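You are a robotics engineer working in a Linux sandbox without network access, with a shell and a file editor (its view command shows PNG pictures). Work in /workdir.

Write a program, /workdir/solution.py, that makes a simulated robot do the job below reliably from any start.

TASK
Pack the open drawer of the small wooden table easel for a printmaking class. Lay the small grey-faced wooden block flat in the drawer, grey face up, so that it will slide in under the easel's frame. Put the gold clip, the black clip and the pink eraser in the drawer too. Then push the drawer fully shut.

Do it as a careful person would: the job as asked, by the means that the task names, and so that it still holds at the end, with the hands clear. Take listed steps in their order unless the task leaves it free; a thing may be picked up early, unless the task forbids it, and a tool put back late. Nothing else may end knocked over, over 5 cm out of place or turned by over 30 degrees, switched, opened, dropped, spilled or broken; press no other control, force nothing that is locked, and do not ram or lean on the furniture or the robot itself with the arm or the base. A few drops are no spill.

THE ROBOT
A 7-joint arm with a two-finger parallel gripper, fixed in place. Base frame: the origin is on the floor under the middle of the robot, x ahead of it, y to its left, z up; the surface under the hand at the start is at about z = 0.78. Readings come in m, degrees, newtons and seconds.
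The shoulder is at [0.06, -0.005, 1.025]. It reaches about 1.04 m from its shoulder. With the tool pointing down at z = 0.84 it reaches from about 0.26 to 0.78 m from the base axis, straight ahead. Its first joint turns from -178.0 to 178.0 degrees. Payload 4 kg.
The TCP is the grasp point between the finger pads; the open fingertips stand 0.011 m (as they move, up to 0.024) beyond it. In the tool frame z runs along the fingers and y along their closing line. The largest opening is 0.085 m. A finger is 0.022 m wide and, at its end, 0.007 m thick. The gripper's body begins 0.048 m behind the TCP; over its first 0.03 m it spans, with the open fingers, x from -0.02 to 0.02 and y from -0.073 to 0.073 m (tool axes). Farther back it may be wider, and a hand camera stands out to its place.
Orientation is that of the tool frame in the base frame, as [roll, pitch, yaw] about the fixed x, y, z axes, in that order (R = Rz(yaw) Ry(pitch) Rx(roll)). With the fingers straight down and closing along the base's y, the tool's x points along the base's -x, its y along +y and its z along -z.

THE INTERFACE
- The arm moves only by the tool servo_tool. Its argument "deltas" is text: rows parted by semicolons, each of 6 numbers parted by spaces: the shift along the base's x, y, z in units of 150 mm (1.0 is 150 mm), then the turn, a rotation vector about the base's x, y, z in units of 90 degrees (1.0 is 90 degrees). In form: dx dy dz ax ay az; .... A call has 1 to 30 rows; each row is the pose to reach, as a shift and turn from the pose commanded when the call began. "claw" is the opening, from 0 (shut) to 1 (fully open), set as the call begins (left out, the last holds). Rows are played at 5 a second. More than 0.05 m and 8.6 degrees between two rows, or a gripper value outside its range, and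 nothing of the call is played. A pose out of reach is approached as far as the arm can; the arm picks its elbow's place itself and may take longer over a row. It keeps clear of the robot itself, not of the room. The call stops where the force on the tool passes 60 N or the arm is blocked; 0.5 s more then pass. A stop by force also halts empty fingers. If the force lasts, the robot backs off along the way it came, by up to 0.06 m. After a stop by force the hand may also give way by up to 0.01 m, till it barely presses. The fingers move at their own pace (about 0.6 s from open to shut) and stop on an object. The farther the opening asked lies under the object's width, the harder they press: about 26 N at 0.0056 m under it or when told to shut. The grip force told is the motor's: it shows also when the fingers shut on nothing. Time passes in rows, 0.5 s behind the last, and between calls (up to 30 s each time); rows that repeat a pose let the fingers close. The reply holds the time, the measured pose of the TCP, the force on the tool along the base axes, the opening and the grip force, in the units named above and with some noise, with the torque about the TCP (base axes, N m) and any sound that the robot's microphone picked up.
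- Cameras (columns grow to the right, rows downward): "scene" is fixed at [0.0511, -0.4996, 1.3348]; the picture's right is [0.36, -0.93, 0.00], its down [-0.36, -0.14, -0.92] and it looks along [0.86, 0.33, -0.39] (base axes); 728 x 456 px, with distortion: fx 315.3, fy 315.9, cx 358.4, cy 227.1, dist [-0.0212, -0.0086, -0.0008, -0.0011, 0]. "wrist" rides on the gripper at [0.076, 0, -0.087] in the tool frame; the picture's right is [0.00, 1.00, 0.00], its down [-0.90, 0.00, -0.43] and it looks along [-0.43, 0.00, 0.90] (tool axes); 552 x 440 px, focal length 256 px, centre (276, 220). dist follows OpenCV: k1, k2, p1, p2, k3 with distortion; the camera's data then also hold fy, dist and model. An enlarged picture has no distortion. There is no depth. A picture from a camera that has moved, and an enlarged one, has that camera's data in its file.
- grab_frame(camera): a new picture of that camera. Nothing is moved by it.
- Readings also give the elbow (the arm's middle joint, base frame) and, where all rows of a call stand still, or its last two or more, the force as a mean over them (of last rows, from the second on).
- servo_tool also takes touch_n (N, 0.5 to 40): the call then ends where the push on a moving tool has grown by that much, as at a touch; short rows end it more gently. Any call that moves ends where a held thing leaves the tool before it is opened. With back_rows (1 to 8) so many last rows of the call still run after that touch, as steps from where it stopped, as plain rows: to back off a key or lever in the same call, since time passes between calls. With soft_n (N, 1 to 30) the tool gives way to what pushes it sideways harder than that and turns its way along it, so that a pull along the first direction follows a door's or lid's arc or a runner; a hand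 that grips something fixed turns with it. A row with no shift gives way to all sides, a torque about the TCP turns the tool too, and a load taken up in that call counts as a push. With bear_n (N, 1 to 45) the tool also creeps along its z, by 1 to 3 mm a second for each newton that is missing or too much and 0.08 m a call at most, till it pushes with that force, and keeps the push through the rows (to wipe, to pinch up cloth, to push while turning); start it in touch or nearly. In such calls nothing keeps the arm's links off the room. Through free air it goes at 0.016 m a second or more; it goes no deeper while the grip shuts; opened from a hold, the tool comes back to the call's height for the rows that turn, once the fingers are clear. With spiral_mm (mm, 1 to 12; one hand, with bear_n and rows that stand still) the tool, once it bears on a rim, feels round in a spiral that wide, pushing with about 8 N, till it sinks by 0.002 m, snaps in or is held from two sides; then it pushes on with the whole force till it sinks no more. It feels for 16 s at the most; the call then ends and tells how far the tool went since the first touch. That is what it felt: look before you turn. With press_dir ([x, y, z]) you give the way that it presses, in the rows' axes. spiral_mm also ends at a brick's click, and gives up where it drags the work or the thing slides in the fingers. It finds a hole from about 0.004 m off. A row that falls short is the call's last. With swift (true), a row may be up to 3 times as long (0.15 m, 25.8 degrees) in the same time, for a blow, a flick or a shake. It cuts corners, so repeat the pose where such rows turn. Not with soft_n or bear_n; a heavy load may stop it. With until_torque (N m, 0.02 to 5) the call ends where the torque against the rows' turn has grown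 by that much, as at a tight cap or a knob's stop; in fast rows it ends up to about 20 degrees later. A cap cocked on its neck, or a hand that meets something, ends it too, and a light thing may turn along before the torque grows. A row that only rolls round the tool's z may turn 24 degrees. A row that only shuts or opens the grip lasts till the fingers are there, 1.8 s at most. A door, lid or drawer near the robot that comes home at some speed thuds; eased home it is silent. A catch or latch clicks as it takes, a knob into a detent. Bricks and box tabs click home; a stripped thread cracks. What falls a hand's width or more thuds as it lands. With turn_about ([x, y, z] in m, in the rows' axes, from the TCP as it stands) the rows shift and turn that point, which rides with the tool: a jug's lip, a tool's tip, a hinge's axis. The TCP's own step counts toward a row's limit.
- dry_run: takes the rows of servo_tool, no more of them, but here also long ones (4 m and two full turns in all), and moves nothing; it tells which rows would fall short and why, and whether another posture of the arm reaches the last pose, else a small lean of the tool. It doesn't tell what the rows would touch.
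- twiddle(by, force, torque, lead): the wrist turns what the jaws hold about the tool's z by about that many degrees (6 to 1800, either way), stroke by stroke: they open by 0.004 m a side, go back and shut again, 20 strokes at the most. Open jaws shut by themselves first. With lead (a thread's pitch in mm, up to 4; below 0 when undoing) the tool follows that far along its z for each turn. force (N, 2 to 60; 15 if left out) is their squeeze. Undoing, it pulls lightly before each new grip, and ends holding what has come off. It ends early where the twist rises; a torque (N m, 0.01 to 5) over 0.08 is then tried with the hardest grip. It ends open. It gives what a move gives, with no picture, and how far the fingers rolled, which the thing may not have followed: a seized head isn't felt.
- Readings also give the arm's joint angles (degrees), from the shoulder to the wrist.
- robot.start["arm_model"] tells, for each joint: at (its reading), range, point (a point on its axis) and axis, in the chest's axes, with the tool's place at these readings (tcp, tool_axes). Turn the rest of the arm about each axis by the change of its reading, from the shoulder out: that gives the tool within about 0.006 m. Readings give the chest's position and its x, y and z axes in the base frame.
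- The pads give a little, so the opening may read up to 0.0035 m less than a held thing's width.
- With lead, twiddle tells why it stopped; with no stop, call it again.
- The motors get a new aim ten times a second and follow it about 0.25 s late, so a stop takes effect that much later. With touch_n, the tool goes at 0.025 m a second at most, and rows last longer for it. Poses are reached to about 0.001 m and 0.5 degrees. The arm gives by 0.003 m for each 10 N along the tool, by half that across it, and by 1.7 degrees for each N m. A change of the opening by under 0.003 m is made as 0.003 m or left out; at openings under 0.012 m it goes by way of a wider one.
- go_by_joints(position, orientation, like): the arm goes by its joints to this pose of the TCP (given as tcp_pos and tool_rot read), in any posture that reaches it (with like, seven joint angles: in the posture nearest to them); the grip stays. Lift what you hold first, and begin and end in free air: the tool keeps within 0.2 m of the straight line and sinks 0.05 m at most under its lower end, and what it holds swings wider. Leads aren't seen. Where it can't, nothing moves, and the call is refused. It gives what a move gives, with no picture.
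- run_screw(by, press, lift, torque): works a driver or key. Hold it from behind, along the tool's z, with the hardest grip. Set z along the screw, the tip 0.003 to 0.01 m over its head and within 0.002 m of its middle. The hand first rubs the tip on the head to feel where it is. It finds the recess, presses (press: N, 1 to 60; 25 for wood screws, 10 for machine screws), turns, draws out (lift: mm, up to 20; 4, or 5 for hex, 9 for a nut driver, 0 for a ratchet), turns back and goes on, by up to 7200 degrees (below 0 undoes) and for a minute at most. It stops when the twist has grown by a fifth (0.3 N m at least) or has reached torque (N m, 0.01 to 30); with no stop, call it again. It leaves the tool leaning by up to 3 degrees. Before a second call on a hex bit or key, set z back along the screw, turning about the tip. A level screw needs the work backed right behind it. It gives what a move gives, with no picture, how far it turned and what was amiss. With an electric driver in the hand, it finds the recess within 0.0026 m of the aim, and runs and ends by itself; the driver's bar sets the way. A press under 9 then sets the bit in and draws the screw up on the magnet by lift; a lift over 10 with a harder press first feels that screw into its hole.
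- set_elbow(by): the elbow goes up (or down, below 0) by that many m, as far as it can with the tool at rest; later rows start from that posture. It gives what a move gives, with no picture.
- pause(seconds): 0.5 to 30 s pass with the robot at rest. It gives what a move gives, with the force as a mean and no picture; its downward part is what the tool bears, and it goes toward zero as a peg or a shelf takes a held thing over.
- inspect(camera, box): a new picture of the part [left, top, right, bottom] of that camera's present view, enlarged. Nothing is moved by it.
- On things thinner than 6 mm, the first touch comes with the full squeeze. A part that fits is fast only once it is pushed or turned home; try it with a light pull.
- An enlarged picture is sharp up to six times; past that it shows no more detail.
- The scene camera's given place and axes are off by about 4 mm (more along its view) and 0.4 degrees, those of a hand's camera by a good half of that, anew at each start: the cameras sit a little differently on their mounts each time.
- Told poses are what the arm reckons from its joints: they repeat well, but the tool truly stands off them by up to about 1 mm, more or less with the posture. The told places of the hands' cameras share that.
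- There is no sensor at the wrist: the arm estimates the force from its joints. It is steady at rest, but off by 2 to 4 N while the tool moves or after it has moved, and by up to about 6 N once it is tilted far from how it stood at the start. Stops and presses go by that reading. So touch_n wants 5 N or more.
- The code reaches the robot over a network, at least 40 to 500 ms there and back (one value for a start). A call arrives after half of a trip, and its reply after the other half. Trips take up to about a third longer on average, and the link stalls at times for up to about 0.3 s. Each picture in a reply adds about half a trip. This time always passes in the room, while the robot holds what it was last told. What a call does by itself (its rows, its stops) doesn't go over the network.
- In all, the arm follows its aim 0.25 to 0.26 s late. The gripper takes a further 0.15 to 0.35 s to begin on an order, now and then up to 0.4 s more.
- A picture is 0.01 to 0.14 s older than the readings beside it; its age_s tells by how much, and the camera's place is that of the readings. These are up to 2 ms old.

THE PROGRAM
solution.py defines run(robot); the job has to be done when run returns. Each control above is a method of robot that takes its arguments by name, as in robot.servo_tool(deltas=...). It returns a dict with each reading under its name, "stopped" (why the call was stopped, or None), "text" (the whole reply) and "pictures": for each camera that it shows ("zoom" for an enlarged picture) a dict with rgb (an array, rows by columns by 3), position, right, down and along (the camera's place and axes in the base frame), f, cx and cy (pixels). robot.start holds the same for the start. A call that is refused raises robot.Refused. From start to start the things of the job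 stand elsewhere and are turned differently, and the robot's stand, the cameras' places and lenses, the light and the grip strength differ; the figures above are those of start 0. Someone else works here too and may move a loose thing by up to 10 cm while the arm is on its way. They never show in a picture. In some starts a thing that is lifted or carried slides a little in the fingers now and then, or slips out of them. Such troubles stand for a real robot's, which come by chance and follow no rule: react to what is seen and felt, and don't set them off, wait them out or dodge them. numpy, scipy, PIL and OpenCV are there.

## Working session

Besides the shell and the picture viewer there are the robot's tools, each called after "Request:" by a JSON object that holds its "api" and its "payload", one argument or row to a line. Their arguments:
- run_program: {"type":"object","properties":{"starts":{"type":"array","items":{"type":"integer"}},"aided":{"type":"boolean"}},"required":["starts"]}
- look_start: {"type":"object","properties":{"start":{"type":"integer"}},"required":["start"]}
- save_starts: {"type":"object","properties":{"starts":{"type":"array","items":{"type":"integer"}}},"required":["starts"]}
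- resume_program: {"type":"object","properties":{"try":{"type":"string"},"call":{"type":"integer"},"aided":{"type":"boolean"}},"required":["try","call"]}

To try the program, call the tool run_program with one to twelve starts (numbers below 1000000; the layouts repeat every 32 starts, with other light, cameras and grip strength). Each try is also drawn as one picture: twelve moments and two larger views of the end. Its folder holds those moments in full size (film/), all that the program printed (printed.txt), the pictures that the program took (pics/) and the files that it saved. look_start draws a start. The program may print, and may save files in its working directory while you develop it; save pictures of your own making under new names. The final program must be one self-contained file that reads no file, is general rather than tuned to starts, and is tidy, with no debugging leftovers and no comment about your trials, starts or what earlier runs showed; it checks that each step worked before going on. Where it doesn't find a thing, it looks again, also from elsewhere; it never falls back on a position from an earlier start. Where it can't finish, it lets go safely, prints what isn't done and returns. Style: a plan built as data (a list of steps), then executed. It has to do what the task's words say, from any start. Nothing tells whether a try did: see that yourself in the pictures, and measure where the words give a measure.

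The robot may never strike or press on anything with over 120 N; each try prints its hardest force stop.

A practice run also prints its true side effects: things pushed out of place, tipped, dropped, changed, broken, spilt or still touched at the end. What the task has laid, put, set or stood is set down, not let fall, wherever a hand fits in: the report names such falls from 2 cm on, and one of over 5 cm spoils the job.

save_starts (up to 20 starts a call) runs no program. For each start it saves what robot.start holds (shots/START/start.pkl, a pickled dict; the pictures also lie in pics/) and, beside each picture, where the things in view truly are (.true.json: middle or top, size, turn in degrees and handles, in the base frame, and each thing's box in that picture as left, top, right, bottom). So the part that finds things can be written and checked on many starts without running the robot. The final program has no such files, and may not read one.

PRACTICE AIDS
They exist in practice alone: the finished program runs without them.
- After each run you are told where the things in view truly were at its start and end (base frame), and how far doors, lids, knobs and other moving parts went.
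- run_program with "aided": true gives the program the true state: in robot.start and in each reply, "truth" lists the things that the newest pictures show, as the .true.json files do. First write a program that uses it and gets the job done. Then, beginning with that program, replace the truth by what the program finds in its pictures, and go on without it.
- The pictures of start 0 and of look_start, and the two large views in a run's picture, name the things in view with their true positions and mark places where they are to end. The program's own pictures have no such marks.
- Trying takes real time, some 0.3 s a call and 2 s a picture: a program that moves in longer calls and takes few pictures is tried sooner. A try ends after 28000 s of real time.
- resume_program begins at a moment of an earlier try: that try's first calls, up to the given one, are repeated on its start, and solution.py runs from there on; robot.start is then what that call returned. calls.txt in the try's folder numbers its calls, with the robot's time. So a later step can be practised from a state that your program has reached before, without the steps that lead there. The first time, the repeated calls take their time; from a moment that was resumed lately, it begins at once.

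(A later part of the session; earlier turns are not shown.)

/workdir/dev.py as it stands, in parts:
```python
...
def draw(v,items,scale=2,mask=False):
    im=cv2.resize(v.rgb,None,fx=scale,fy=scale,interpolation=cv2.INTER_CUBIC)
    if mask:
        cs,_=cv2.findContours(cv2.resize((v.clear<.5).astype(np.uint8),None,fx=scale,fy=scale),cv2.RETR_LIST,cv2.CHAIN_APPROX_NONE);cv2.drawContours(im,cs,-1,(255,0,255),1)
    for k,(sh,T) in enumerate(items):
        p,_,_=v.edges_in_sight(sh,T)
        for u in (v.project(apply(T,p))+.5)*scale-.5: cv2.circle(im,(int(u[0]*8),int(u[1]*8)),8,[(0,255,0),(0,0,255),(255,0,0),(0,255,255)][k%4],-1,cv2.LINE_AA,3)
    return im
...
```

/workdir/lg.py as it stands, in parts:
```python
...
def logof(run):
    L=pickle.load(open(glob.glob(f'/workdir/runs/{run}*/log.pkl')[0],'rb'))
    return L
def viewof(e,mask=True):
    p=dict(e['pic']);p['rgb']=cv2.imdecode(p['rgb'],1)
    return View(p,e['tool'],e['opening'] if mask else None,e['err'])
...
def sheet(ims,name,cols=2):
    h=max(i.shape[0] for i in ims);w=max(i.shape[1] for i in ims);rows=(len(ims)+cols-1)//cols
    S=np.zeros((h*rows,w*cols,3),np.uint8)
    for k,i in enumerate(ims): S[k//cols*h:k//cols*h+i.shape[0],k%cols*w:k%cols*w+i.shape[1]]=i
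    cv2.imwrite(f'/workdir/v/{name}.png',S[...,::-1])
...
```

Request:
{"api": "run_program", "payload": {
  "starts": [35,37,41],
  "aided": true
}}

```text
start 35: the program ran to its end; ended at 441 s after 219 calls; force stops 0; side effects: none; picture: runs/015_start35/film.png
truly, at the start (base frame, m): lino block middle [0.335, -0.134, 0.789], turned -55.0 degrees; table easel drawer compartment top [0.805, -0.015, 0.791], turned -90.0 degrees; drawing board clip middle [0.385, 0.621, 0.785], turned 50.0 degrees; drawing board clip middle [0.37, 0.446, 0.785], turned -16.0 degrees; eraser middle [0.482, -0.141, 0.786], turned 107.0 degrees; table easel drawer middle [0.809, -0.015, 0.802], slid to 0.11 (shut 0.0, open 0.12)
truly, at the end (base frame, m): lino block middle [0.812, -0.015, 0.8], turned 180.0 degrees; table easel drawer compartment top [0.805, -0.015, 0.791], turned -90.0 degrees; drawing board clip middle [0.7, -0.011, 0.799], turned -90.0 degrees; drawing board clip middle [0.37, 0.446, 0.785], turned -16.0 degrees; eraser middle [0.482, -0.141, 0.786], turned 107.0 degrees; table easel drawer middle [0.809, -0.015, 0.802], slid to 0.1099 (shut 0.0, open 0.12); board clip jaw middle [0.691, -0.011, 0.8], turned to -0.0 degrees (shut 0.0, open 28.0); round brush middle [0.782, 0.211, 0.861], turned 145.0 degrees; round brush middle [0.793, 0.202, 0.852], turned -169.0 degrees; sketchbook middle [0.709, -0.288, 0.818], turned -101.0 degrees; round brush middle [0.8, 0.195, 0.855], turned -179.0 degrees; art book middle [0.704, -0.286, 0.803], turned -103.0 degrees; round brush middle [0.783, 0.231, 0.859], turned 168.0 degrees; sketchbook middle [0.707, -0.286, 0.786], turned -101.0 degrees; round brush middle [0.793, 0.239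, 0.855], turned 160.0 degrees; round brush middle [0.823, 0.207, 0.854], turned 162.0 degrees
truly, parts that move: table easel drawer slides from 0 (shut) to 120 (open) mm: 110 at the start, 109.9 to 110 on the way, 109.9 at the end; board clip jaw turns from 0 (shut) to 28 (open) degrees: -0 at the start, -0 to -0 on the way, -0 at the end; board clip jaw turns from 0 (shut) to 28 (open) degrees: -0 at the start, -0 to -0 on the way, -0 at the end; desk first upper drawer slides from 0 (shut) to 336 (open) mm: 0 at the start, 0 to 0 on the way, 0 at the end; desk first lower drawer slides from 0 (shut) to 336 (open) mm: 0 at the start, 0 to 0 on the way, 0 at the end; board clip jaw turns from 0 (shut) to 28 (open) degrees: -0 at the start, -0 to -0 on the way, -0 at the end; desk second upper drawer slides from 0 (shut) to 336 (open) mm: 0 at the start, 0 to 0 on the way, 0 at the end; desk second lower drawer slides from 0 (shut) to 336 (open) mm: 0 at the start, 0 to 0 on the way, 0 at the end
provoked drop block -0.02
The block slipped out of the fingers; trying again
The block hangs askew in the fingers; trying again
provoked drop gold clip 0.0
The gold clip slipped out of the fingers; trying again
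The gold clip is not where it was; trying again
The gold clip is not where it was; trying again
The gold clip is not where it was; trying again
The gold clip is not where it was; trying again
The gold clip is not where it was; trying again
The gold clip is not where it was; trying again
The gold clip is not where it was; trying again
The gold clip is not where it was; trying again
The gold clip is not where it was; trying again
The gold clip is not where it was; trying again
The gold clip is not where it was; trying again
Stopped: the gold clip would not go into the drawer. Not done: put the gold clip in the drawer; put the black

start 37: the program ran to its end; ended at 620 s after 297 calls; force stops 0; side effects: none; picture: runs/015_start37/film.png
truly, at the start (base frame, m): lino block middle [0.396, 0.019, 0.789], turned -87.0 degrees; table easel drawer compartment top [0.805, 0.035, 0.791], turned -90.0 degrees; drawing board clip middle [0.296, 0.458, 0.785], turned 95.0 degrees; drawing board clip middle [0.603, 0.486, 0.785], turned 51.0 degrees; eraser middle [0.45, -0.123, 0.786], turned -131.0 degrees; table easel drawer middle [0.809, 0.035, 0.802], slid to 0.11 (shut 0.0, open 0.12); sketchbook middle [0.709, -0.238, 0.818], turned -101.0 degrees; art book middle [0.704, -0.236, 0.803], turned -103.0 degrees; desk second upper drawer middle [0.435, -0.268, 0.717], slid to 0.0 (shut 0.0, open 0.336); sketchbook middle [0.707, -0.236, 0.786], turned -101.0 degrees; pochade box clasp middle [0.797, -0.401, 0.845], turned to -0.0 degrees (shut 0.0, open 90.0); desk second lower drawer middle [0.435, -0.268, 0.652], slid to 0.0 (shut 0.0, open 0.336)
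truly, at the end (base frame, m): lino block middle [0.81, 0.034, 0.8], turned 180.0 degrees; table easel drawer compartment top [0.805, 0.035, 0.791], turned -90.0 degrees; drawing board clip middle [0.796, 0.107, 0.8], turned -90.0 degrees; drawing board clip middle [0.796, -0.038, 0.796], turned 90.0 degrees; eraser middle [0.706, 0.036, 0.791], turned -95.0 degrees; table easel drawer middle [0.809, 0.035, 0.802], slid to 0.11 (shut 0.0, open 0.12); board clip jaw middle [0.802, -0.038, 0.801], turned to -0.0 degrees (shut 0.0, open 28.0); board clip jaw middle [0.8, 0.107, 0.792], turned to -0.0 degrees (shut 0.0, open 28.0); round brush middle [0.782, 0.261, 0.861], turned 145.0 degrees; sketchbook middle [0.709, -0.238, 0.818], turned -101.0 degrees; art book middle [0.704, -0.236, 0.803], turned -103.0 degrees; round brush middle [0.793, 0.252, 0.852], turned -169.0 degrees; round brush middle [0.8, 0.245, 0.855], turned -179.0 degrees; sketchbook middle [0.707, -0.236, 0.786], turned -101.0 degrees; round brush middle [0.783, 0.281, 0.859], turned 168.0 degrees; round brush middle [0.793, 0.289, 0.855], turned 160.0 degrees
truly, parts that move: table easel drawer slides from 0 (shut) to 120 (open) mm: 110 at the start, 110 to 110 on the way, 110 at the end; desk second upper drawer slides from 0 (shut) to 336 (open) mm: 0 at the start, 0 to 0 on the way, 0 at the end; pochade box clasp turns from 0 (shut) to 90 (open) degrees: -0 at the start, -0 to -0 on the way, -0 at the end; desk second lower drawer slides from 0 (shut) to 336 (open) mm: 0 at the start, 0 to 0 on the way, 0 at the end; board clip jaw turns from 0 (shut) to 28 (open) degrees: -0 at the start, -0 to -0 on the way, -0 at the end; board clip jaw turns from 0 (shut) to 28 (open) degrees: -0 at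 the start, -0 to -0 on the way, -0 at the end; desk first upper drawer slides from 0 (shut) to 336 (open) mm: 0 at the start, 0 to 0 on the way, 0 at the end; desk first lower drawer slides from 0 (shut) to 336 (open) mm: 0 at the start, 0 to 0 on the way, 0 at the end
The block slipped out of the fingers; trying again
provoked drop block 0.02
The block slipped out of the fingers; trying again
The block slipped out of the fingers; trying again
provoked drop gold clip 0.012
The gold clip slipped out of the fingers; trying again
provoked drop black clip -0.01
The black clip slipped out of the fingers; trying again
The black clip hangs askew in the fingers; trying again
The black clip has slid in the fingers; trying again
The eraser slipped out of the fingers; trying again
provoked drop eraser 0.0
The eraser slipped out of the fingers; trying again
Stopped: the eraser cannot be reached. Not done: put the eraser in the drawer; check that everything is in the

start 41: the program ran to its end; ended at 282 s after 142 calls; force stops 0; side effects: none; picture: runs/015_start41/film.png
truly, at the start (base frame, m): lino block middle [0.51, 0.075, 0.789], turned 65.0 degrees; table easel drawer compartment top [0.855, -0.065, 0.791], turned -90.0 degrees; drawing board clip middle [0.478, 0.376, 0.785], turned -171.0 degrees; drawing board clip middle [0.585, 0.218, 0.785], turned 71.0 degrees; eraser middle [0.364, -0.259, 0.786], turned 156.0 degrees; table easel drawer middle [0.859, -0.065, 0.802], slid to 0.11 (shut 0.0, open 0.12); desk second upper drawer middle [0.485, -0.369, 0.717], slid to 0.0 (shut 0.0, open 0.336)
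truly, at the end (base frame, m): lino block middle [0.863, -0.068, 0.8], turned 0.0 degrees; table easel drawer compartment top [0.855, -0.065, 0.791], turned -90.0 degrees; drawing board clip middle [0.585, 0.218, 0.785], turned 71.0 degrees; eraser middle [0.364, -0.259, 0.786], turned 156.0 degrees; table easel drawer middle [0.859, -0.065, 0.802], slid to 0.1098 (shut 0.0, open 0.12); desk first upper drawer middle [0.486, 0.34, 0.717], slid to 0.0 (shut 0.0, open 0.336); desk first lower drawer middle [0.486, 0.34, 0.652], slid to 0.0 (shut 0.0, open 0.336); sketch panel middle [0.715, 0.712, 0.783], turned -90.0 degrees; board clip jaw middle [0.591, 0.216, 0.791], turned to -0.0 degrees (shut 0.0, open 28.0)
truly, parts that move: table easel drawer slides from 0 (shut) to 120 (open) mm: 110 at the start, 109.8 to 110 on the way, 109.8 at the end; desk second upper drawer slides from 0 (shut) to 336 (open) mm: 0 at the start, 0 to 0 on the way, 0 at the end; board clip jaw turns from 0 (shut) to 28 (open) degrees: -0 at the start, -0 to -0 on the way, -0 at the end; board clip jaw turns from 0 (shut) to 28 (open) degrees: -0 at the start, -0 to -0 on the way, -0 at the end; desk first upper drawer slides from 0 (shut) to 336 (open) mm: 0 at the start, 0 to 0 on the way, 0 at the end; board clip jaw turns from 0 (shut) to 28 (open) degrees: -0 at the start, -0 to -0 on the way, -0 at the end; desk first lower drawer slides from 0 (shut) to 336 (open) mm: 0 at the start, 0 to 0 on the way, 0 at the end; desk second lower drawer slides from 0 (shut) to 336 (open) mm: 0 at the start, 0 to 0 on the way, 0 at the end
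provoked drop block 0.0
The block slipped out of the fingers; trying again
The block hangs askew in the fingers; trying again
provoked drop gold clip -0.006
The gold clip slipped out of the fingers; trying again
Stopped: the gold clip cannot be reached. Not done: put the gold clip in the drawer; put the black clip in the
```

```bash
cd /workdir; for r in 35 41; do echo == $r; sed -n '/provoked drop gold/,$p' runs/015_start$r/log.txt | grep -v "^   mv" | cut -c1-170 | head -24; done; echo == 37;  sed -n '/provoked drop eraser/,$p' runs/015_start37/log.txt | grep -v "^   mv" | cut -c1-170 | head -24; sed -n '/provoked drop gold/,/Done: put the black/p' runs/015_start37/log.txt | grep -v "^   mv" | cut -c1-170
```

```text
== 35
provoked drop gold clip 0.0
The gold clip slipped out of the fingers; trying again
  look 24 view_drawer
  view_drawer ('(0.7163 -0.0143 0.7800 y-0.4 s0.0)', np.float64(0.1108), False, [([[0.715, -0.015, 0.798]], 0.1099)])
  find gold clip ('(0.7015 -0.0108 0.7933 y-179.5 s34.5)', 0.42) ([0.7, -0.011, 0.799], -90.0, 35) 2.9s
  spot gold clip ('(0.7015 -0.0108 0.7933 y-179.5 s34.5)', 0.42) ([0.7, -0.011, 0.799], -90.0, 35)
  choose_grasp (0.0236, 0.055, array([180., -10.,  -0.]))
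  look 25 spot_near
  find gold clip None ([0.7, -0.011, 0.799], -90.0, 35) 1.2s
  spot gold clip None ([0.7, -0.011, 0.799], -90.0, 35)
The gold clip is not where it was; trying again
  look 26 view_drawer
  view_drawer ('(0.7163 -0.0143 0.7800 y-0.4 s0.0)', np.float64(0.1107), False, [([[0.715, -0.015, 0.798]], 0.1099)])
  find gold clip ('(0.7025 -0.0106 0.7936 y-179.6 s35.4)', 0.42) ([0.7, -0.011, 0.799], -90.0, 35) 2.3s
  spot gold clip ('(0.7025 -0.0106 0.7936 y-179.6 s35.4)', 0.42) ([0.7, -0.011, 0.799], -90.0, 35)
  choose_grasp (0.0236, 0.055, array([180., -10.,  -0.]))
  look 27 spot_near
  find gold clip None ([0.7, -0.011, 0.799], -90.0, 35) 1.5s
  spot gold clip None ([0.7, -0.011, 0.799], -90.0, 35)
The gold clip is not where it was; trying again
  look 28 view_drawer
  view_drawer ('(0.7163 -0.0146 0.7800 y-0.3 s0.0)', np.float64(0.1108), False, [([[0.715, -0.015, 0.798]], 0.1099)])
  find gold clip ('(0.7019 -0.0108 0.7936 y-179.2 s35.4)', 0.41) ([0.7, -0.011, 0.799], -90.0, 35) 2.9s
  spot gold clip ('(0.7019 -0.0108 0.7936 y-179.2 s35.4)', 0.41) ([0.7, -0.011, 0.799], -90.0, 35)
== 41
provoked drop gold clip -0.006
The gold clip slipped out of the fingers; trying again
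  look 25 view_drawer
  view_drawer ('(0.7666 -0.0667 0.7800 y-0.0 s0.0)', np.float64(0.1108), False, [([[0.765, -0.065, 0.798]], 0.1098)])
  find gold clip None ([0.75, -0.052, 0.805], 57.0, 99) 1.7s
  spot gold clip None ([0.75, -0.052, 0.805], 57.0, 99)
  look 26 view_drawer
  view_drawer ('(0.7661 -0.0662 0.7800 y0.3 s0.0)', np.float64(0.1112), False, [([[0.765, -0.065, 0.798]], 0.1098)])
  find gold clip None ([0.75, -0.052, 0.805], 57.0, 99) 1.9s
  spot gold clip None ([0.75, -0.052, 0.805], 57.0, 99)
  look 27 view_drawer
  view_drawer ('(0.7668 -0.0670 0.7800 y-0.0 s0.0)', np.float64(0.1105), False, [([[0.765, -0.065, 0.798]], 0.1098)])
  find gold clip None ([0.75, -0.052, 0.805], 57.0, 99) 1.2s
  spot gold clip None ([0.75, -0.052, 0.805], 57.0, 99)
  look 28 look_on_table
  find gold clip None ([0.75, -0.052, 0.805], 57.0, 99) 1.6s
  look 29 survey
  find gold clip ('(0.7701 -0.0480 0.7800 y145.5 s0.0)', 0.1) ([0.75, -0.052, 0.805], 57.0, 99) 0.8s
  look 30 survey
  find gold clip ('(0.7661 -0.0751 0.7800 y-51.4 s0.0)', 0.16) ([0.75, -0.052, 0.805], 57.0, 99) 0.5s
  look 31 survey
  find gold clip None ([0.75, -0.052, 0.805], 57.0, 99) 0.8s
  look 32 survey
  find gold clip None ([0.75, -0.052, 0.805], 57.0, 99) 0.7s
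== 37
provoked drop eraser 0.0
The eraser slipped out of the fingers; trying again
  look 66 view_drawer
  view_drawer ('(0.7176 0.0348 0.7800 y-0.3 s0.0)', np.float64(0.1105), False, [([[0.715, 0.035, 0.798]], 0.11)])
  find eraser ('(0.7091 0.0361 0.7800 y85.6 s0.0)', 0.34) ([0.706, 0.036, 0.791], -95.0, 90) 0.6s
  spot eraser ('(0.7091 0.0361 0.7800 y85.6 s0.0)', 0.34) ([0.706, 0.036, 0.791], -95.0, 90)
  choose_grasp None
Stopped: the eraser cannot be reached. Not done: put the eraser in the drawer; check that everything is in the drawer; push the drawer shut
provoked drop gold clip 0.012
The gold clip slipped out of the fingers; trying again
  look 32 view_drawer
  view_drawer ('(0.7173 0.0348 0.7800 y-0.2 s0.0)', np.float64(0.1108), False, [([[0.715, 0.035, 0.798]], 0.11)])
  find gold clip ('(0.6427 0.0317 0.7800 y10.3 s0.0)', 0.39) ([0.642, 0.032, 0.789], -80.0, 160) 1.1s
  spot gold clip ('(0.6427 0.0317 0.7800 y10.3 s0.0)', 0.39) ([0.642, 0.032, 0.789], -80.0, 160)
  choose_grasp (0.0236, 0.055, array([180.,  25., 180.]))
  look 33 spot_near
  spot gold clip ('(0.6456 0.0325 0.7800 y9.0 s0.0)', 0.31) ([0.642, 0.032, 0.789], -80.0, 160)
  look 34 spot_near
  spot gold clip ('(0.6447 0.0334 0.7800 y10.3 s0.0)', 0.29) ([0.642, 0.032, 0.789], -80.0, 160)
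  look 35 see_hold
  see_hold ('gold clip', 0.58, 'd=[-3  0  4] tilt 160 (0)')
  choose_spot (array([0.066 , 0.072 , 0.0202]), 'gap', 0.1108)
  look 36 see_hold
  see_hold ('gold clip', 0.49, 'd=[-2  0  3] tilt 158 (0)')
  look 37 view_drawer
  view_drawer ('(0.7176 0.0348 0.7800 y-0.2 s0.0)', np.float64(0.1105), False, [([[0.715, 0.035, 0.798]], 0.11)])
  spot gold clip ('(0.7988 0.1074 0.7910 y-0.2 s0.0)', 0.25) ([0.796, 0.107, 0.8], -90.0, 160)
Done: put the gold clip in the drawer
  choose_grasp (0.0236, 0.055, array([180.,  25., 180.]))
  look 38 spot_near
  spot black clip ('(0.6029 0.4853 0.7800 y-38.7 s0.0)', 0.38) ([0.603, 0.486, 0.785], 51.0, 0)
  look 39 spot_near
  spot black clip ('(0.6039 0.4842 0.7800 y-38.7 s0.0)', 0.38) ([0.603, 0.486, 0.785], 51.0, 0)
  look 40 see_hold
  see_hold ('black clip', 0.38, 'd=[-3  0  0] tilt 0 (0)')
  choose_spot (array([ 0.066 , -0.072 ,  0.0203]), 'gap', 0.1105)
  look 41 see_hold
  see_hold ('black clip', 0.48, 'd=[-2  0  0] tilt 0 (0)')
provoked drop black clip -0.01
The black clip slipped out of the fingers; trying again
  look 42 view_drawer
  view_drawer ('(0.7173 0.0348 0.7800 y-0.3 s0.0)', np.float64(0.1107), False, [([[0.715, 0.035, 0.798]], 0.11)])
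  find black clip ('(0.6846 0.0319 0.7858 y45.6 s22.6)', 0.37) ([0.681, 0.032, 0.794], 130.0, 26) 2.5s
  spot black clip ('(0.6846 0.0319 0.7858 y45.6 s22.6)', 0.37) ([0.681, 0.032, 0.794], 130.0, 26)
  choose_grasp (0.0236, 0.055, array([180.,   8., 180.]))
  look 43 spot_near
  spot black clip ('(0.6860 0.0355 0.7865 y47.4 s22.6)', 0.31) ([0.681, 0.032, 0.794], 130.0, 26)
  look 44 spot_near
  find black clip ('(0.6840 0.0344 0.7894 y45.3 s24.0)', 0.22) ([0.681, 0.032, 0.794], 130.0, 26) 2.1s
  spot black clip ('(0.6873 0.0369 0.7870 y46.8 s22.6)', 0.25) ([0.681, 0.032, 0.794], 130.0, 26)
  look 45 see_hold
  see_hold ('black clip', 0.29, 'd=[-6  1  3] tilt 23 (23)')
The black clip hangs askew in the fingers; trying again
  look 46 spot_near
  find black clip ('(0.5553 0.0357 0.7800 y-3.0 s0.0)', 0.39) ([0.555, 0.035, 0.785], 87.0, 0) 1.2s
  spot black clip ('(0.5553 0.0357 0.7800 y-3.0 s0.0)', 0.39) ([0.555, 0.035, 0.785], 87.0, 0)
  look 47 view_drawer
  view_drawer ('(0.7176 0.0346 0.7800 y-0.3 s0.0)', np.float64(0.1105), False, [([[0.715, 0.035, 0.798]], 0.11)])
  choose_grasp (0.0236, 0.055, array([180.,  25., 180.]))
  look 48 spot_near
  spot black clip ('(0.5573 0.0356 0.7800 y-2.4 s0.0)', 0.39) ([0.555, 0.035, 0.785], 87.0, 0)
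  look 49 spot_near
  spot black clip ('(0.5573 0.0354 0.7800 y-2.4 s0.0)', 0.41) ([0.555, 0.035, 0.785], 87.0, 0)
  look 50 see_hold
  see_hold ('black clip', 0.47, 'd=[-2  0  0] tilt 0 (0)')
  choose_spot (array([ 0.066 , -0.072 ,  0.0201]), 'gap', 0.1105)
  look 51 see_hold
  see_hold ('black clip', 0.2, 'd=[-11   0 -19] tilt 29 (0)')
The black clip has slid in the fingers; trying again
  look 52 spot_near
  find black clip ('(0.5628 0.0351 0.7800 y-3.0 s0.0)', 0.38) ([0.561, 0.035, 0.785], 88.0, 0) 1.3s
  spot black clip ('(0.5628 0.0351 0.7800 y-3.0 s0.0)', 0.38) ([0.561, 0.035, 0.785], 88.0, 0)
  choose_grasp (0.0236, 0.055, array([180.,  25., 180.]))
  look 53 spot_near
  spot black clip ('(0.5638 0.0348 0.7800 y-1.8 s0.0)', 0.36) ([0.561, 0.035, 0.785], 88.0, 0)
  look 54 spot_near
  spot black clip ('(0.5636 0.0348 0.7800 y-1.8 s0.0)', 0.43) ([0.561, 0.035, 0.785], 88.0, 0)
  look 55 see_hold
  see_hold ('black clip', 0.47, 'd=[-3  0  0] tilt 0 (0)')
  choose_spot (array([ 0.066 , -0.072 ,  0.0206]), 'gap', 0.1105)
  look 56 see_hold
  see_hold ('black clip', 0.37, 'd=[-3  0 -1] tilt 4 (0)')
  look 57 view_drawer
  view_drawer ('(0.7171 0.0353 0.7800 y-0.2 s0.0)', np.float64(0.111), False, [([[0.715, 0.035, 0.798]], 0.11)])
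  find black clip ('(0.7978 -0.0373 0.7910 y0.0 s0.0)', 0.22) ([0.796, -0.038, 0.796], 90.0, 0) 2.1s
  spot black clip ('(0.7971 -0.0344 0.7910 y5.3 s0.0)', 0.22) ([0.796, -0.038, 0.796], 90.0, 0)
Done: put the black clip in the drawer
```

```bash
cd /workdir && cat > vs.py <<'EOF'
from lg import *
ims=[]
for a in sys.argv[2:]:
    run,k=a.split(':');k=int(k);L=logof(run);e=L[k];n=dict(L[min(k+1,len(L)-1)]);n['tool']=e['tool']
    im=draw(viewof(e),[],float(sys.argv[1]));cv2.putText(im,f"{run} {k} {e['who']}",(5,20),0,.6,(255,255,255),2);ims.append(im)
sheet(ims,'s',2 if len(ims)<=4 else 3)
EOF
python3 vs.py 1.3 015_start35:24 015_start35:25 015_start41:25 015_start37:66
```

```text
(no output)
```

View /workdir/v/s.png

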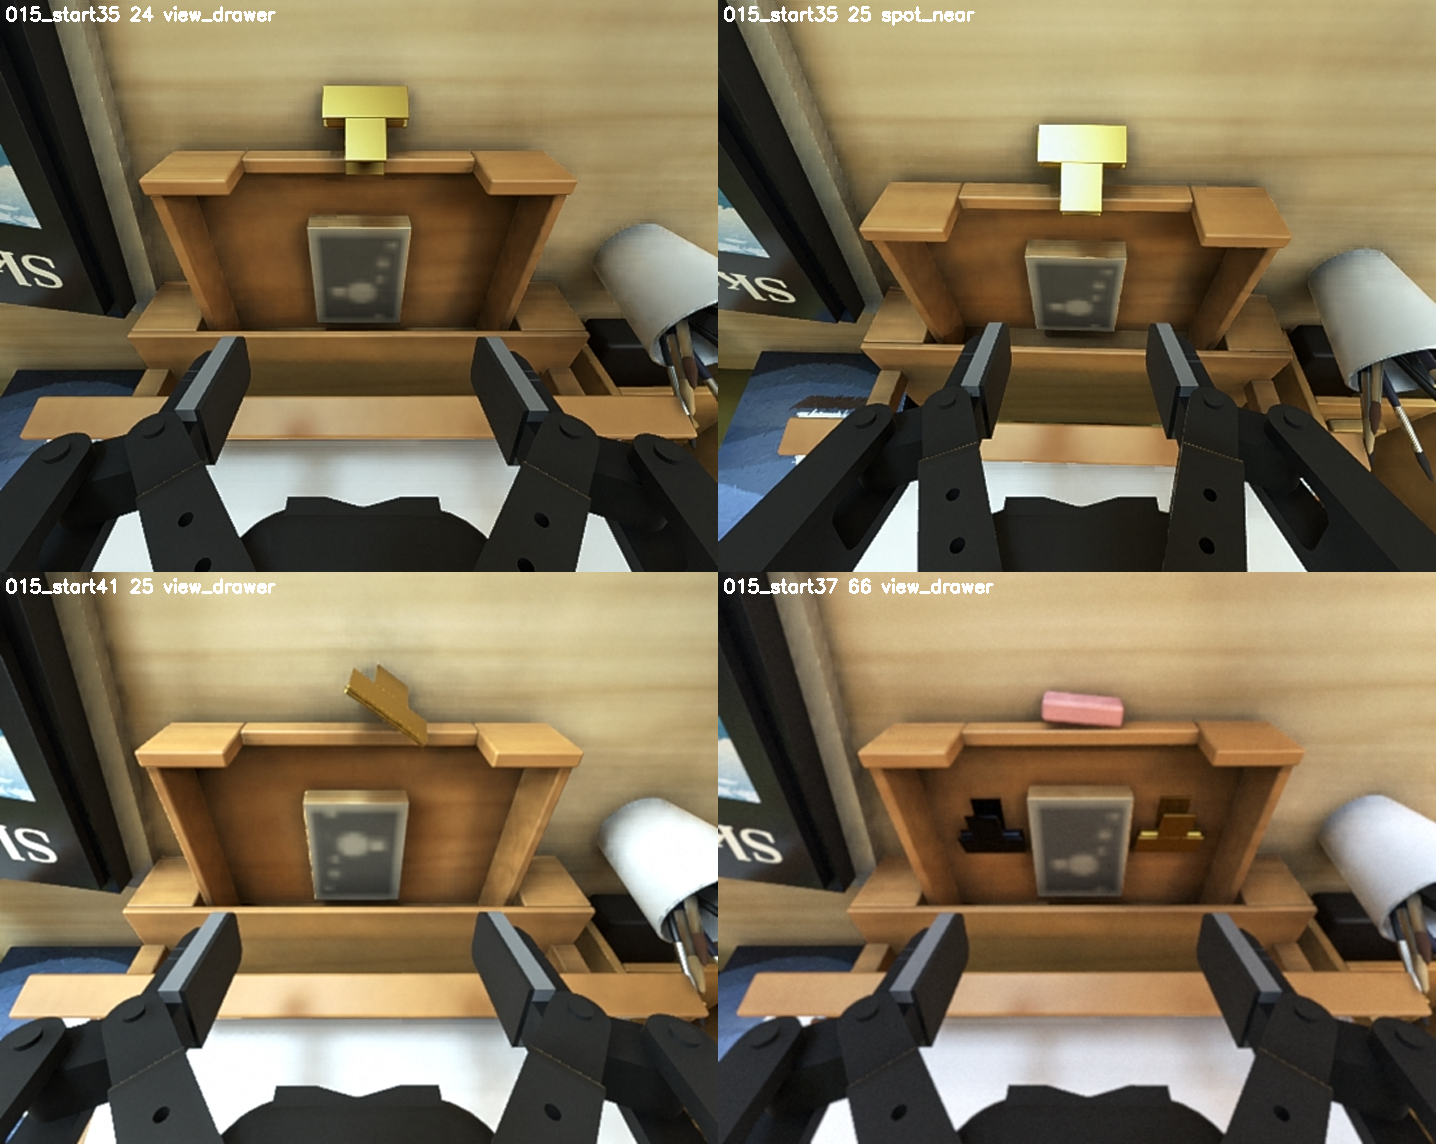

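```bash
cd /workdir && wc -l src/*.py && cat src/a_head.py src/b_models.py
```

```text
   68 src/a_head.py
  208 src/b_models.py
  206 src/c_view.py
  183 src/d_arm.py
  647 src/e_job.py
 1312 total
"""Pack the table easel's drawer (block, gold clip, black clip, eraser) and push it shut.

Things are found with the hand camera: colour proposes places, and the edges of a small 3-D
model, fitted to the picture, give the pose. Poses are 4x4 matrices, lengths are in metres.
The drawer's frame has its origin on the table under the middle of the drawer's front,
x into the drawer, y to the left and z up.
"""
from dataclasses import dataclass
from itertools import product
from typing import Callable

import cv2
import numpy as np
from scipy.optimize import linprog
from scipy.spatial.transform import Rotation

TABLE_Z = 0.78


# ---------------------------------------------------------------- poses

def pose(x=0.0, y=0.0, z=0.0, roll=0.0, pitch=0.0, yaw=0.0):
    return poses(np.array([[x, y, z, roll, pitch, yaw]], float))[0]


def poses(rows):
    """Matrices for rows of x, y, z, roll, pitch, yaw (degrees)."""
    out = np.tile(np.eye(4), (len(rows), 1, 1))
    out[:, :3, :3] = Rotation.from_euler("xyz", rows[:, 3:], degrees=True).as_matrix()
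    out[:, :3, 3] = rows[:, :3]
    return out


def inverse(frame):
    return np.linalg.inv(frame)


def apply(frame, points):
    return np.asarray(points, float) @ frame[:3, :3].T + frame[:3, 3]


def heading(frame):
    return np.degrees(np.arctan2(frame[1, 0], frame[0, 0]))


def slope(frame):
    """How far the frame's z axis is off the vertical, in degrees."""
    return np.degrees(np.arccos(np.clip(frame[2, 2], -1, 1)))


def wrap(angle):
    return (angle + 180.0) % 360.0 - 180.0


def shifted(frame, x=0.0, y=0.0, z=0.0):
    return pose(x, y, z) @ frame


def difference(start, end):
    """The shift and the rotation vector (degrees) that lead from one pose to another."""
    turn = Rotation.from_matrix(end[:3, :3] @ start[:3, :3].T).as_rotvec(degrees=True)
    return end[:3, 3] - start[:3, 3], turn


def is_near(start, end, distance, angle):
    shift, turn = difference(start, end)
    return np.linalg.norm(shift) < distance and np.linalg.norm(turn) < angle


# ---------------------------------------------------------------- models

class Shape:
    """A rigid thing made of boxes, with points sampled along their edges."""

    def __init__(self, boxes, spacing, period=180):
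        self.boxes, self.period = boxes, period  # the period is the turn after which it looks the same
        points, tangents = [], []
        for frame, half in boxes:
            for axis, signs in product(range(3), product((-1, 1), repeat=2)):
                count = int(round(2 * half[axis] / spacing))
                edge = np.tile(np.insert(signs, axis, 0) * half, (count, 1))
                edge[:, axis] = ((np.arange(count) + 0.5) * 2 / max(count, 1) - 1) * half[axis]
                points.append(apply(frame, edge))
                tangents.append(np.tile(frame[:3, axis], (count, 1)))
        self.points, self.tangents = np.vstack(points), np.vstack(tangents)
        signs = np.array(list(product((-1, 1), repeat=3)))
        self.corners = np.array([apply(frame, signs * half) for frame, half in boxes])
        spread = np.array(list(product((-0.85, -0.3, 0.3, 0.85), (-0.85, 0, 0.85), (1,))))
        self.skin = np.vstack([apply(frame, spread * half) for frame, half in boxes])
        self.sole = self.points[np.abs(self.points[:, 2]) < 1e-6]

    def bounds(self, frame):
        """The lowest and the highest x, y, z of the shape at this pose."""
        corners = apply(frame, self.corners.reshape(-1, 3))
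        return corners.min(0), corners.max(0)

    def distance(self, points):
        """The signed distance of each point from the shape."""
        nearest = np.full(points.shape[:-1], np.inf)
        for frame, half in self.boxes:
            beyond = np.abs(apply(inverse(frame), points)) - half
            outside = np.linalg.norm(np.maximum(beyond, 0), axis=-1)
            nearest = np.minimum(nearest, outside + np.minimum(beyond.max(-1), 0))
        return nearest

    def tops(self, frame, points):
        """The height of the shape at this pose over each point, or of the table where it isn't."""
        heights = np.full(len(points), TABLE_Z)
        for (box_frame, half), corners in zip(self.boxes, self.corners):
            top = apply(frame, corners)[:, 2].max()
            local = apply(inverse(frame @ box_frame), np.c_[points[:, :2], np.full(len(points), top)])
            over = (np.abs(local[:, :2]) < half[:2]).all(1)
            heights[over] = np.maximum(heights[over], top)
        return heights

    def rest_on(self, supports, x, y, yaw, shrink=1.0):
        """The pose that the shape takes when let down here onto the table and the supports."""
        sole = self.sole * shrink
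        under = apply(pose(x, y, yaw=yaw), sole)
        heights = ground_under(under, supports)
        if np.ptp(heights) < 1e-4:
            return pose(x, y, heights.max(), yaw=yaw)
        # Of all planes that clear the supports, the thing lies on the one lowest under its middle.
        plane = linprog([0, 0, 1], -np.c_[sole[:, :2], np.ones(len(sole))], -heights, bounds=(None, None)).x
        pitch, roll = np.degrees(np.arctan(plane[:2]))
        return pose(x, y, plane[2], roll, -pitch, yaw)

    def hides(self, points, eye):
        """Which points lie behind or inside the boxes, as seen from the eye."""
        hidden = np.zeros(len(points), bool)
        for frame, half in self.boxes:
            start = apply(inverse(frame), points)
            way = apply(inverse(frame), eye) - start + 1e-9
            core = half - 0.0002
            near, far = np.sort([(-core - start) / way, (core - start) / way], axis=0)
            hidden |= np.maximum(near.max(1), 0) < np.minimum(far.min(1), 1)
        return hidden


def ground_under(points, supports):
    """The height of the table, or of the supports on it, at each point."""
    heights = np.full(len(points), TABLE_Z)
    for shape, frame in supports:
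        heights = np.maximum(heights, shape.tops(frame, points))
    return heights


def clearance(points, obstacles):
    """The least distance from the obstacles for each set of points (last axes: point, xyz)."""
    return np.min([shape.distance(apply(inverse(frame), points)).min(-1)
                   for shape, frame in obstacles], axis=0)


def box(xs, ys, zs, frame=np.eye(4)):
    spans = np.array([xs, ys, zs], float)
    return frame @ pose(*spans.mean(1)), np.abs(spans[:, 1] - spans[:, 0]) / 2


def both_sides(xs, ys, zs):
    return [box(xs, ys, zs), box(xs, (-ys[0], -ys[1]), zs)]


def tip_reach(opening):
    """How far the fingertips stand beyond the TCP; the fingers swing forward as they shut."""
    return np.sqrt(0.0575 ** 2 - (opening / 2 - 0.0057) ** 2) - 0.033


def hand_mask(opening):
    """The parts of the hand that the hand camera sees, a little oversize, in the tool frame."""
    gap, tip = opening / 2, tip_reach(opening)
    return Shape(both_sides((-0.013, 0.013), (gap - 0.002, gap + 0.013), (tip - 0.045, tip + 0.001))
                 + both_sides((-0.021, 0.021), (gap - 0.005, gap + 0.04), (-0.06, tip - 0.036))
                 + both_sides((-0.021, 0.021), (gap * 0.65 - 0.005, 0.08), (-0.07, -0.043))
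                 + [box((-0.03, 0.03), (-0.05, 0.05), (-0.075, -0.062))], 1.0)


def hand_body(opening):
    """The fingers, the palm and what stands out from the wrist, in the tool frame."""
    gap, tip = opening / 2, tip_reach(opening)
    return Shape(both_sides((-0.011, 0.011), (gap, gap + 0.0075), (tip - 0.018, tip))
                 + both_sides((-0.011, 0.011), (gap, gap + 0.014), (tip - 0.036, tip - 0.018))
                 + both_sides((-0.018, 0.018), (gap, gap + 0.021), (tip - 0.046, tip - 0.038))
                 + both_sides((-0.013, 0.013), (gap, gap + 0.031), (tip - 0.06, tip - 0.047))
                 + [box((-0.02, 0.02), (-0.07, 0.07), (-0.09, -0.055)),
                    box((-0.057, -0.035), (-0.02, 0.02), (-0.112, -0.076)),
                    box((0.06, 0.098), (-0.014, 0.014), (-0.11, -0.08)),
                    box((-0.045, 0.075), (-0.045, 0.045), (-0.2, -0.135))], 0.008)


PADS = Shape(both_sides((-0.011, 0.011), (0.0427, 0.0492), (-0.0258, 0.0085)), 0.0015)

# Loose things have their origin under their middle. A clip's jaws point along its x.
BLOCK = Shape([box((-0.05, 0.05), (-0.0375, 0.0375), (0, 0.019)),
               box((-0.0435, 0.0435), (-0.0315, 0.0315), (0.01, 0.019))], 0.004)
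ERASER = Shape([box((-0.025, 0.025), (-0.011, 0.011), (0, 0.0125))], 0.002)
ERASER_ON_EDGE = Shape([box((-0.025, 0.025), (-0.00625, 0.00625), (0, 0.022))], 0.002)
UPPER_PLATE = pose(x=0.026, z=0.0022, pitch=21.0)
CLIP = Shape([box((0.003, 0.026), (-0.026, 0.026), (0, 0.0014)),
              box((-0.026, 0.003), (-0.0118, 0.0118), (0, 0.0014)),
              box((-0.023, 0), (-0.026, 0.026), (-0.0007, 0.0007), UPPER_PLATE),
              box((-0.052, -0.023), (-0.0118, 0.0118), (-0.0007, 0.0007), UPPER_PLATE)], 0.0025, 360)

# The drawer's front is a low lip between two tall cheeks.
FRONT_THICK, NOTCH_HALF, INNER_HALF, INNER_BACK = 0.008, 0.075, 0.1165, 0.169
FLOOR_H, LIP_H, WALL_H, CHEEK_H, ROOF_H = 0.011, 0.0235, 0.052, 0.056, 0.063
FRONT_BOXES = (both_sides((0, FRONT_THICK), (NOTCH_HALF, 0.125), (0.007, CHEEK_H))
               + [box((0, FRONT_THICK), (-NOTCH_HALF, NOTCH_HALF), (0.007, LIP_H))])
DRAWER_FRONT = Shape(FRONT_BOXES, 0.005)
DRAWER = Shape(FRONT_BOXES
               + both_sides((FRONT_THICK, 0.11), (INNER_HALF, 0.1245), (FLOOR_H, WALL_H)), 0.007)
DRAWER_FLOOR = Shape([box((FRONT_THICK, INNER_BACK), (-INNER_HALF, INNER_HALF), (0, FLOOR_H))], 1.0)
# The easel's parts have their origin where the drawer's origin is when the drawer is shut.
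CASE = Shape([box((0.0097, 0.2), (-0.18, 0.18), (ROOF_H, 0.068))]
             + both_sides((0.0097, 0.2), (0.126, 0.18), (0, ROOF_H)), 0.007)
# The canvas ledge over the drawer, and the crowded back of the table on both sides of the easel.
KEEP_OUT = Shape([box((-0.012, 0.1), (-0.19, 0.19), (0.128, 0.3))]
                 + both_sides((-0.1, 0.2), (0.165, 0.8), (0.05, 0.3)), 1.0)


@dataclass(frozen=True, eq=False)
class Grip:
    """A way to hold a thing, with the place in the drawer that suits it."""
    frame: np.ndarray  # middle of the fingertips in the thing's frame; the jaws close along y
    width: float
    opening: float
    spot: tuple  # x, y of the fingertips in the drawer's frame
    cost: float = 0.0


@dataclass(frozen=True, eq=False)
class Thing:
    """A loose thing. Colours are (lightness, yellowness, redness) relative to the table top."""
    name: str
    shapes: tuple  # one for each way it can lie
    size: float
    cue: Callable  # the brighter in this mix of the colours, the more like the thing
    colour_fits: Callable
    grips: tuple


def is_wood(light, yellow, red):
    glare = light + 0.35 * (yellow + red) > -0.05
    return (glare | (light > -1.5) & (yellow + red > -0.13)) & (np.abs(yellow - red) < 0.2) | (light > 0.2)


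def clip_grips(side):
    return tuple(Grip(pose(x=-0.014, z=0.009, yaw=yaw), 0.0236, opening, (0.066, side * 0.071), cost)
                 for yaw in (0, 180) for opening, cost in ((0.055, 0), (0.036, 1.5)))


# The block goes deep into the middle, a clip on each side of it, the eraser across in front of it.
WOOD_BLOCK = Thing(
    "block", (BLOCK,), 0.1,
    lambda light, yellow, red: np.clip(-light, 0, 0.7) - 2 * np.clip(yellow + red, -0.2, 0.3),
    lambda light, yellow, red: (light > -1.3) & (light + yellow < -0.1) & (yellow + red < 0.08),
    tuple(Grip(pose(yaw=yaw) @ pose(x=x, z=0.007), 0.075, 0.085, (0.096 + x, 0.0), cost)
          for yaw in (0, 180) for x, cost in ((-0.018, 0), (-0.032, 3))))
GOLD_CLIP = Thing(
    "gold clip", (CLIP,), 0.052,
    lambda light, yellow, red: np.clip(yellow - red, -0.2, 0.5),
    lambda light, yellow, red: yellow - red > np.where(light > -0.2, 0.1, 0.18),
    clip_grips(1))
BLACK_CLIP = Thing(
    "black clip", (CLIP,), 0.052,
    lambda light, yellow, red: np.clip(-light, 0, 2) - np.clip(yellow, 0, 1),
    lambda light, yellow, red: (light < -0.8) & (yellow < 0.15) | (light < 0) & (yellow + red < -0.35),
    clip_grips(-1))
PINK_ERASER = Thing(
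    "eraser", (ERASER, ERASER_ON_EDGE), 0.04,
    lambda light, yellow, red: np.clip(red - yellow, -0.1, 0.5) * (light > -0.9),
    lambda light, yellow, red: (light > -0.9) & (yellow < 0) & (red - yellow > 0.26),
    tuple(Grip(pose(z=0.007, yaw=yaw), 0.05, opening, (0.028, 0.0), cost)
          for yaw in (90, -90) for opening, cost in ((0.075, 0), (0.061, 1.5)))
    + tuple(Grip(pose(z=0.007, yaw=yaw), 0.022, 0.045, (0.035, 0.0), 4.0) for yaw in (0, 180)))
THINGS = (WOOD_BLOCK, GOLD_CLIP, BLACK_CLIP, PINK_ERASER)
```

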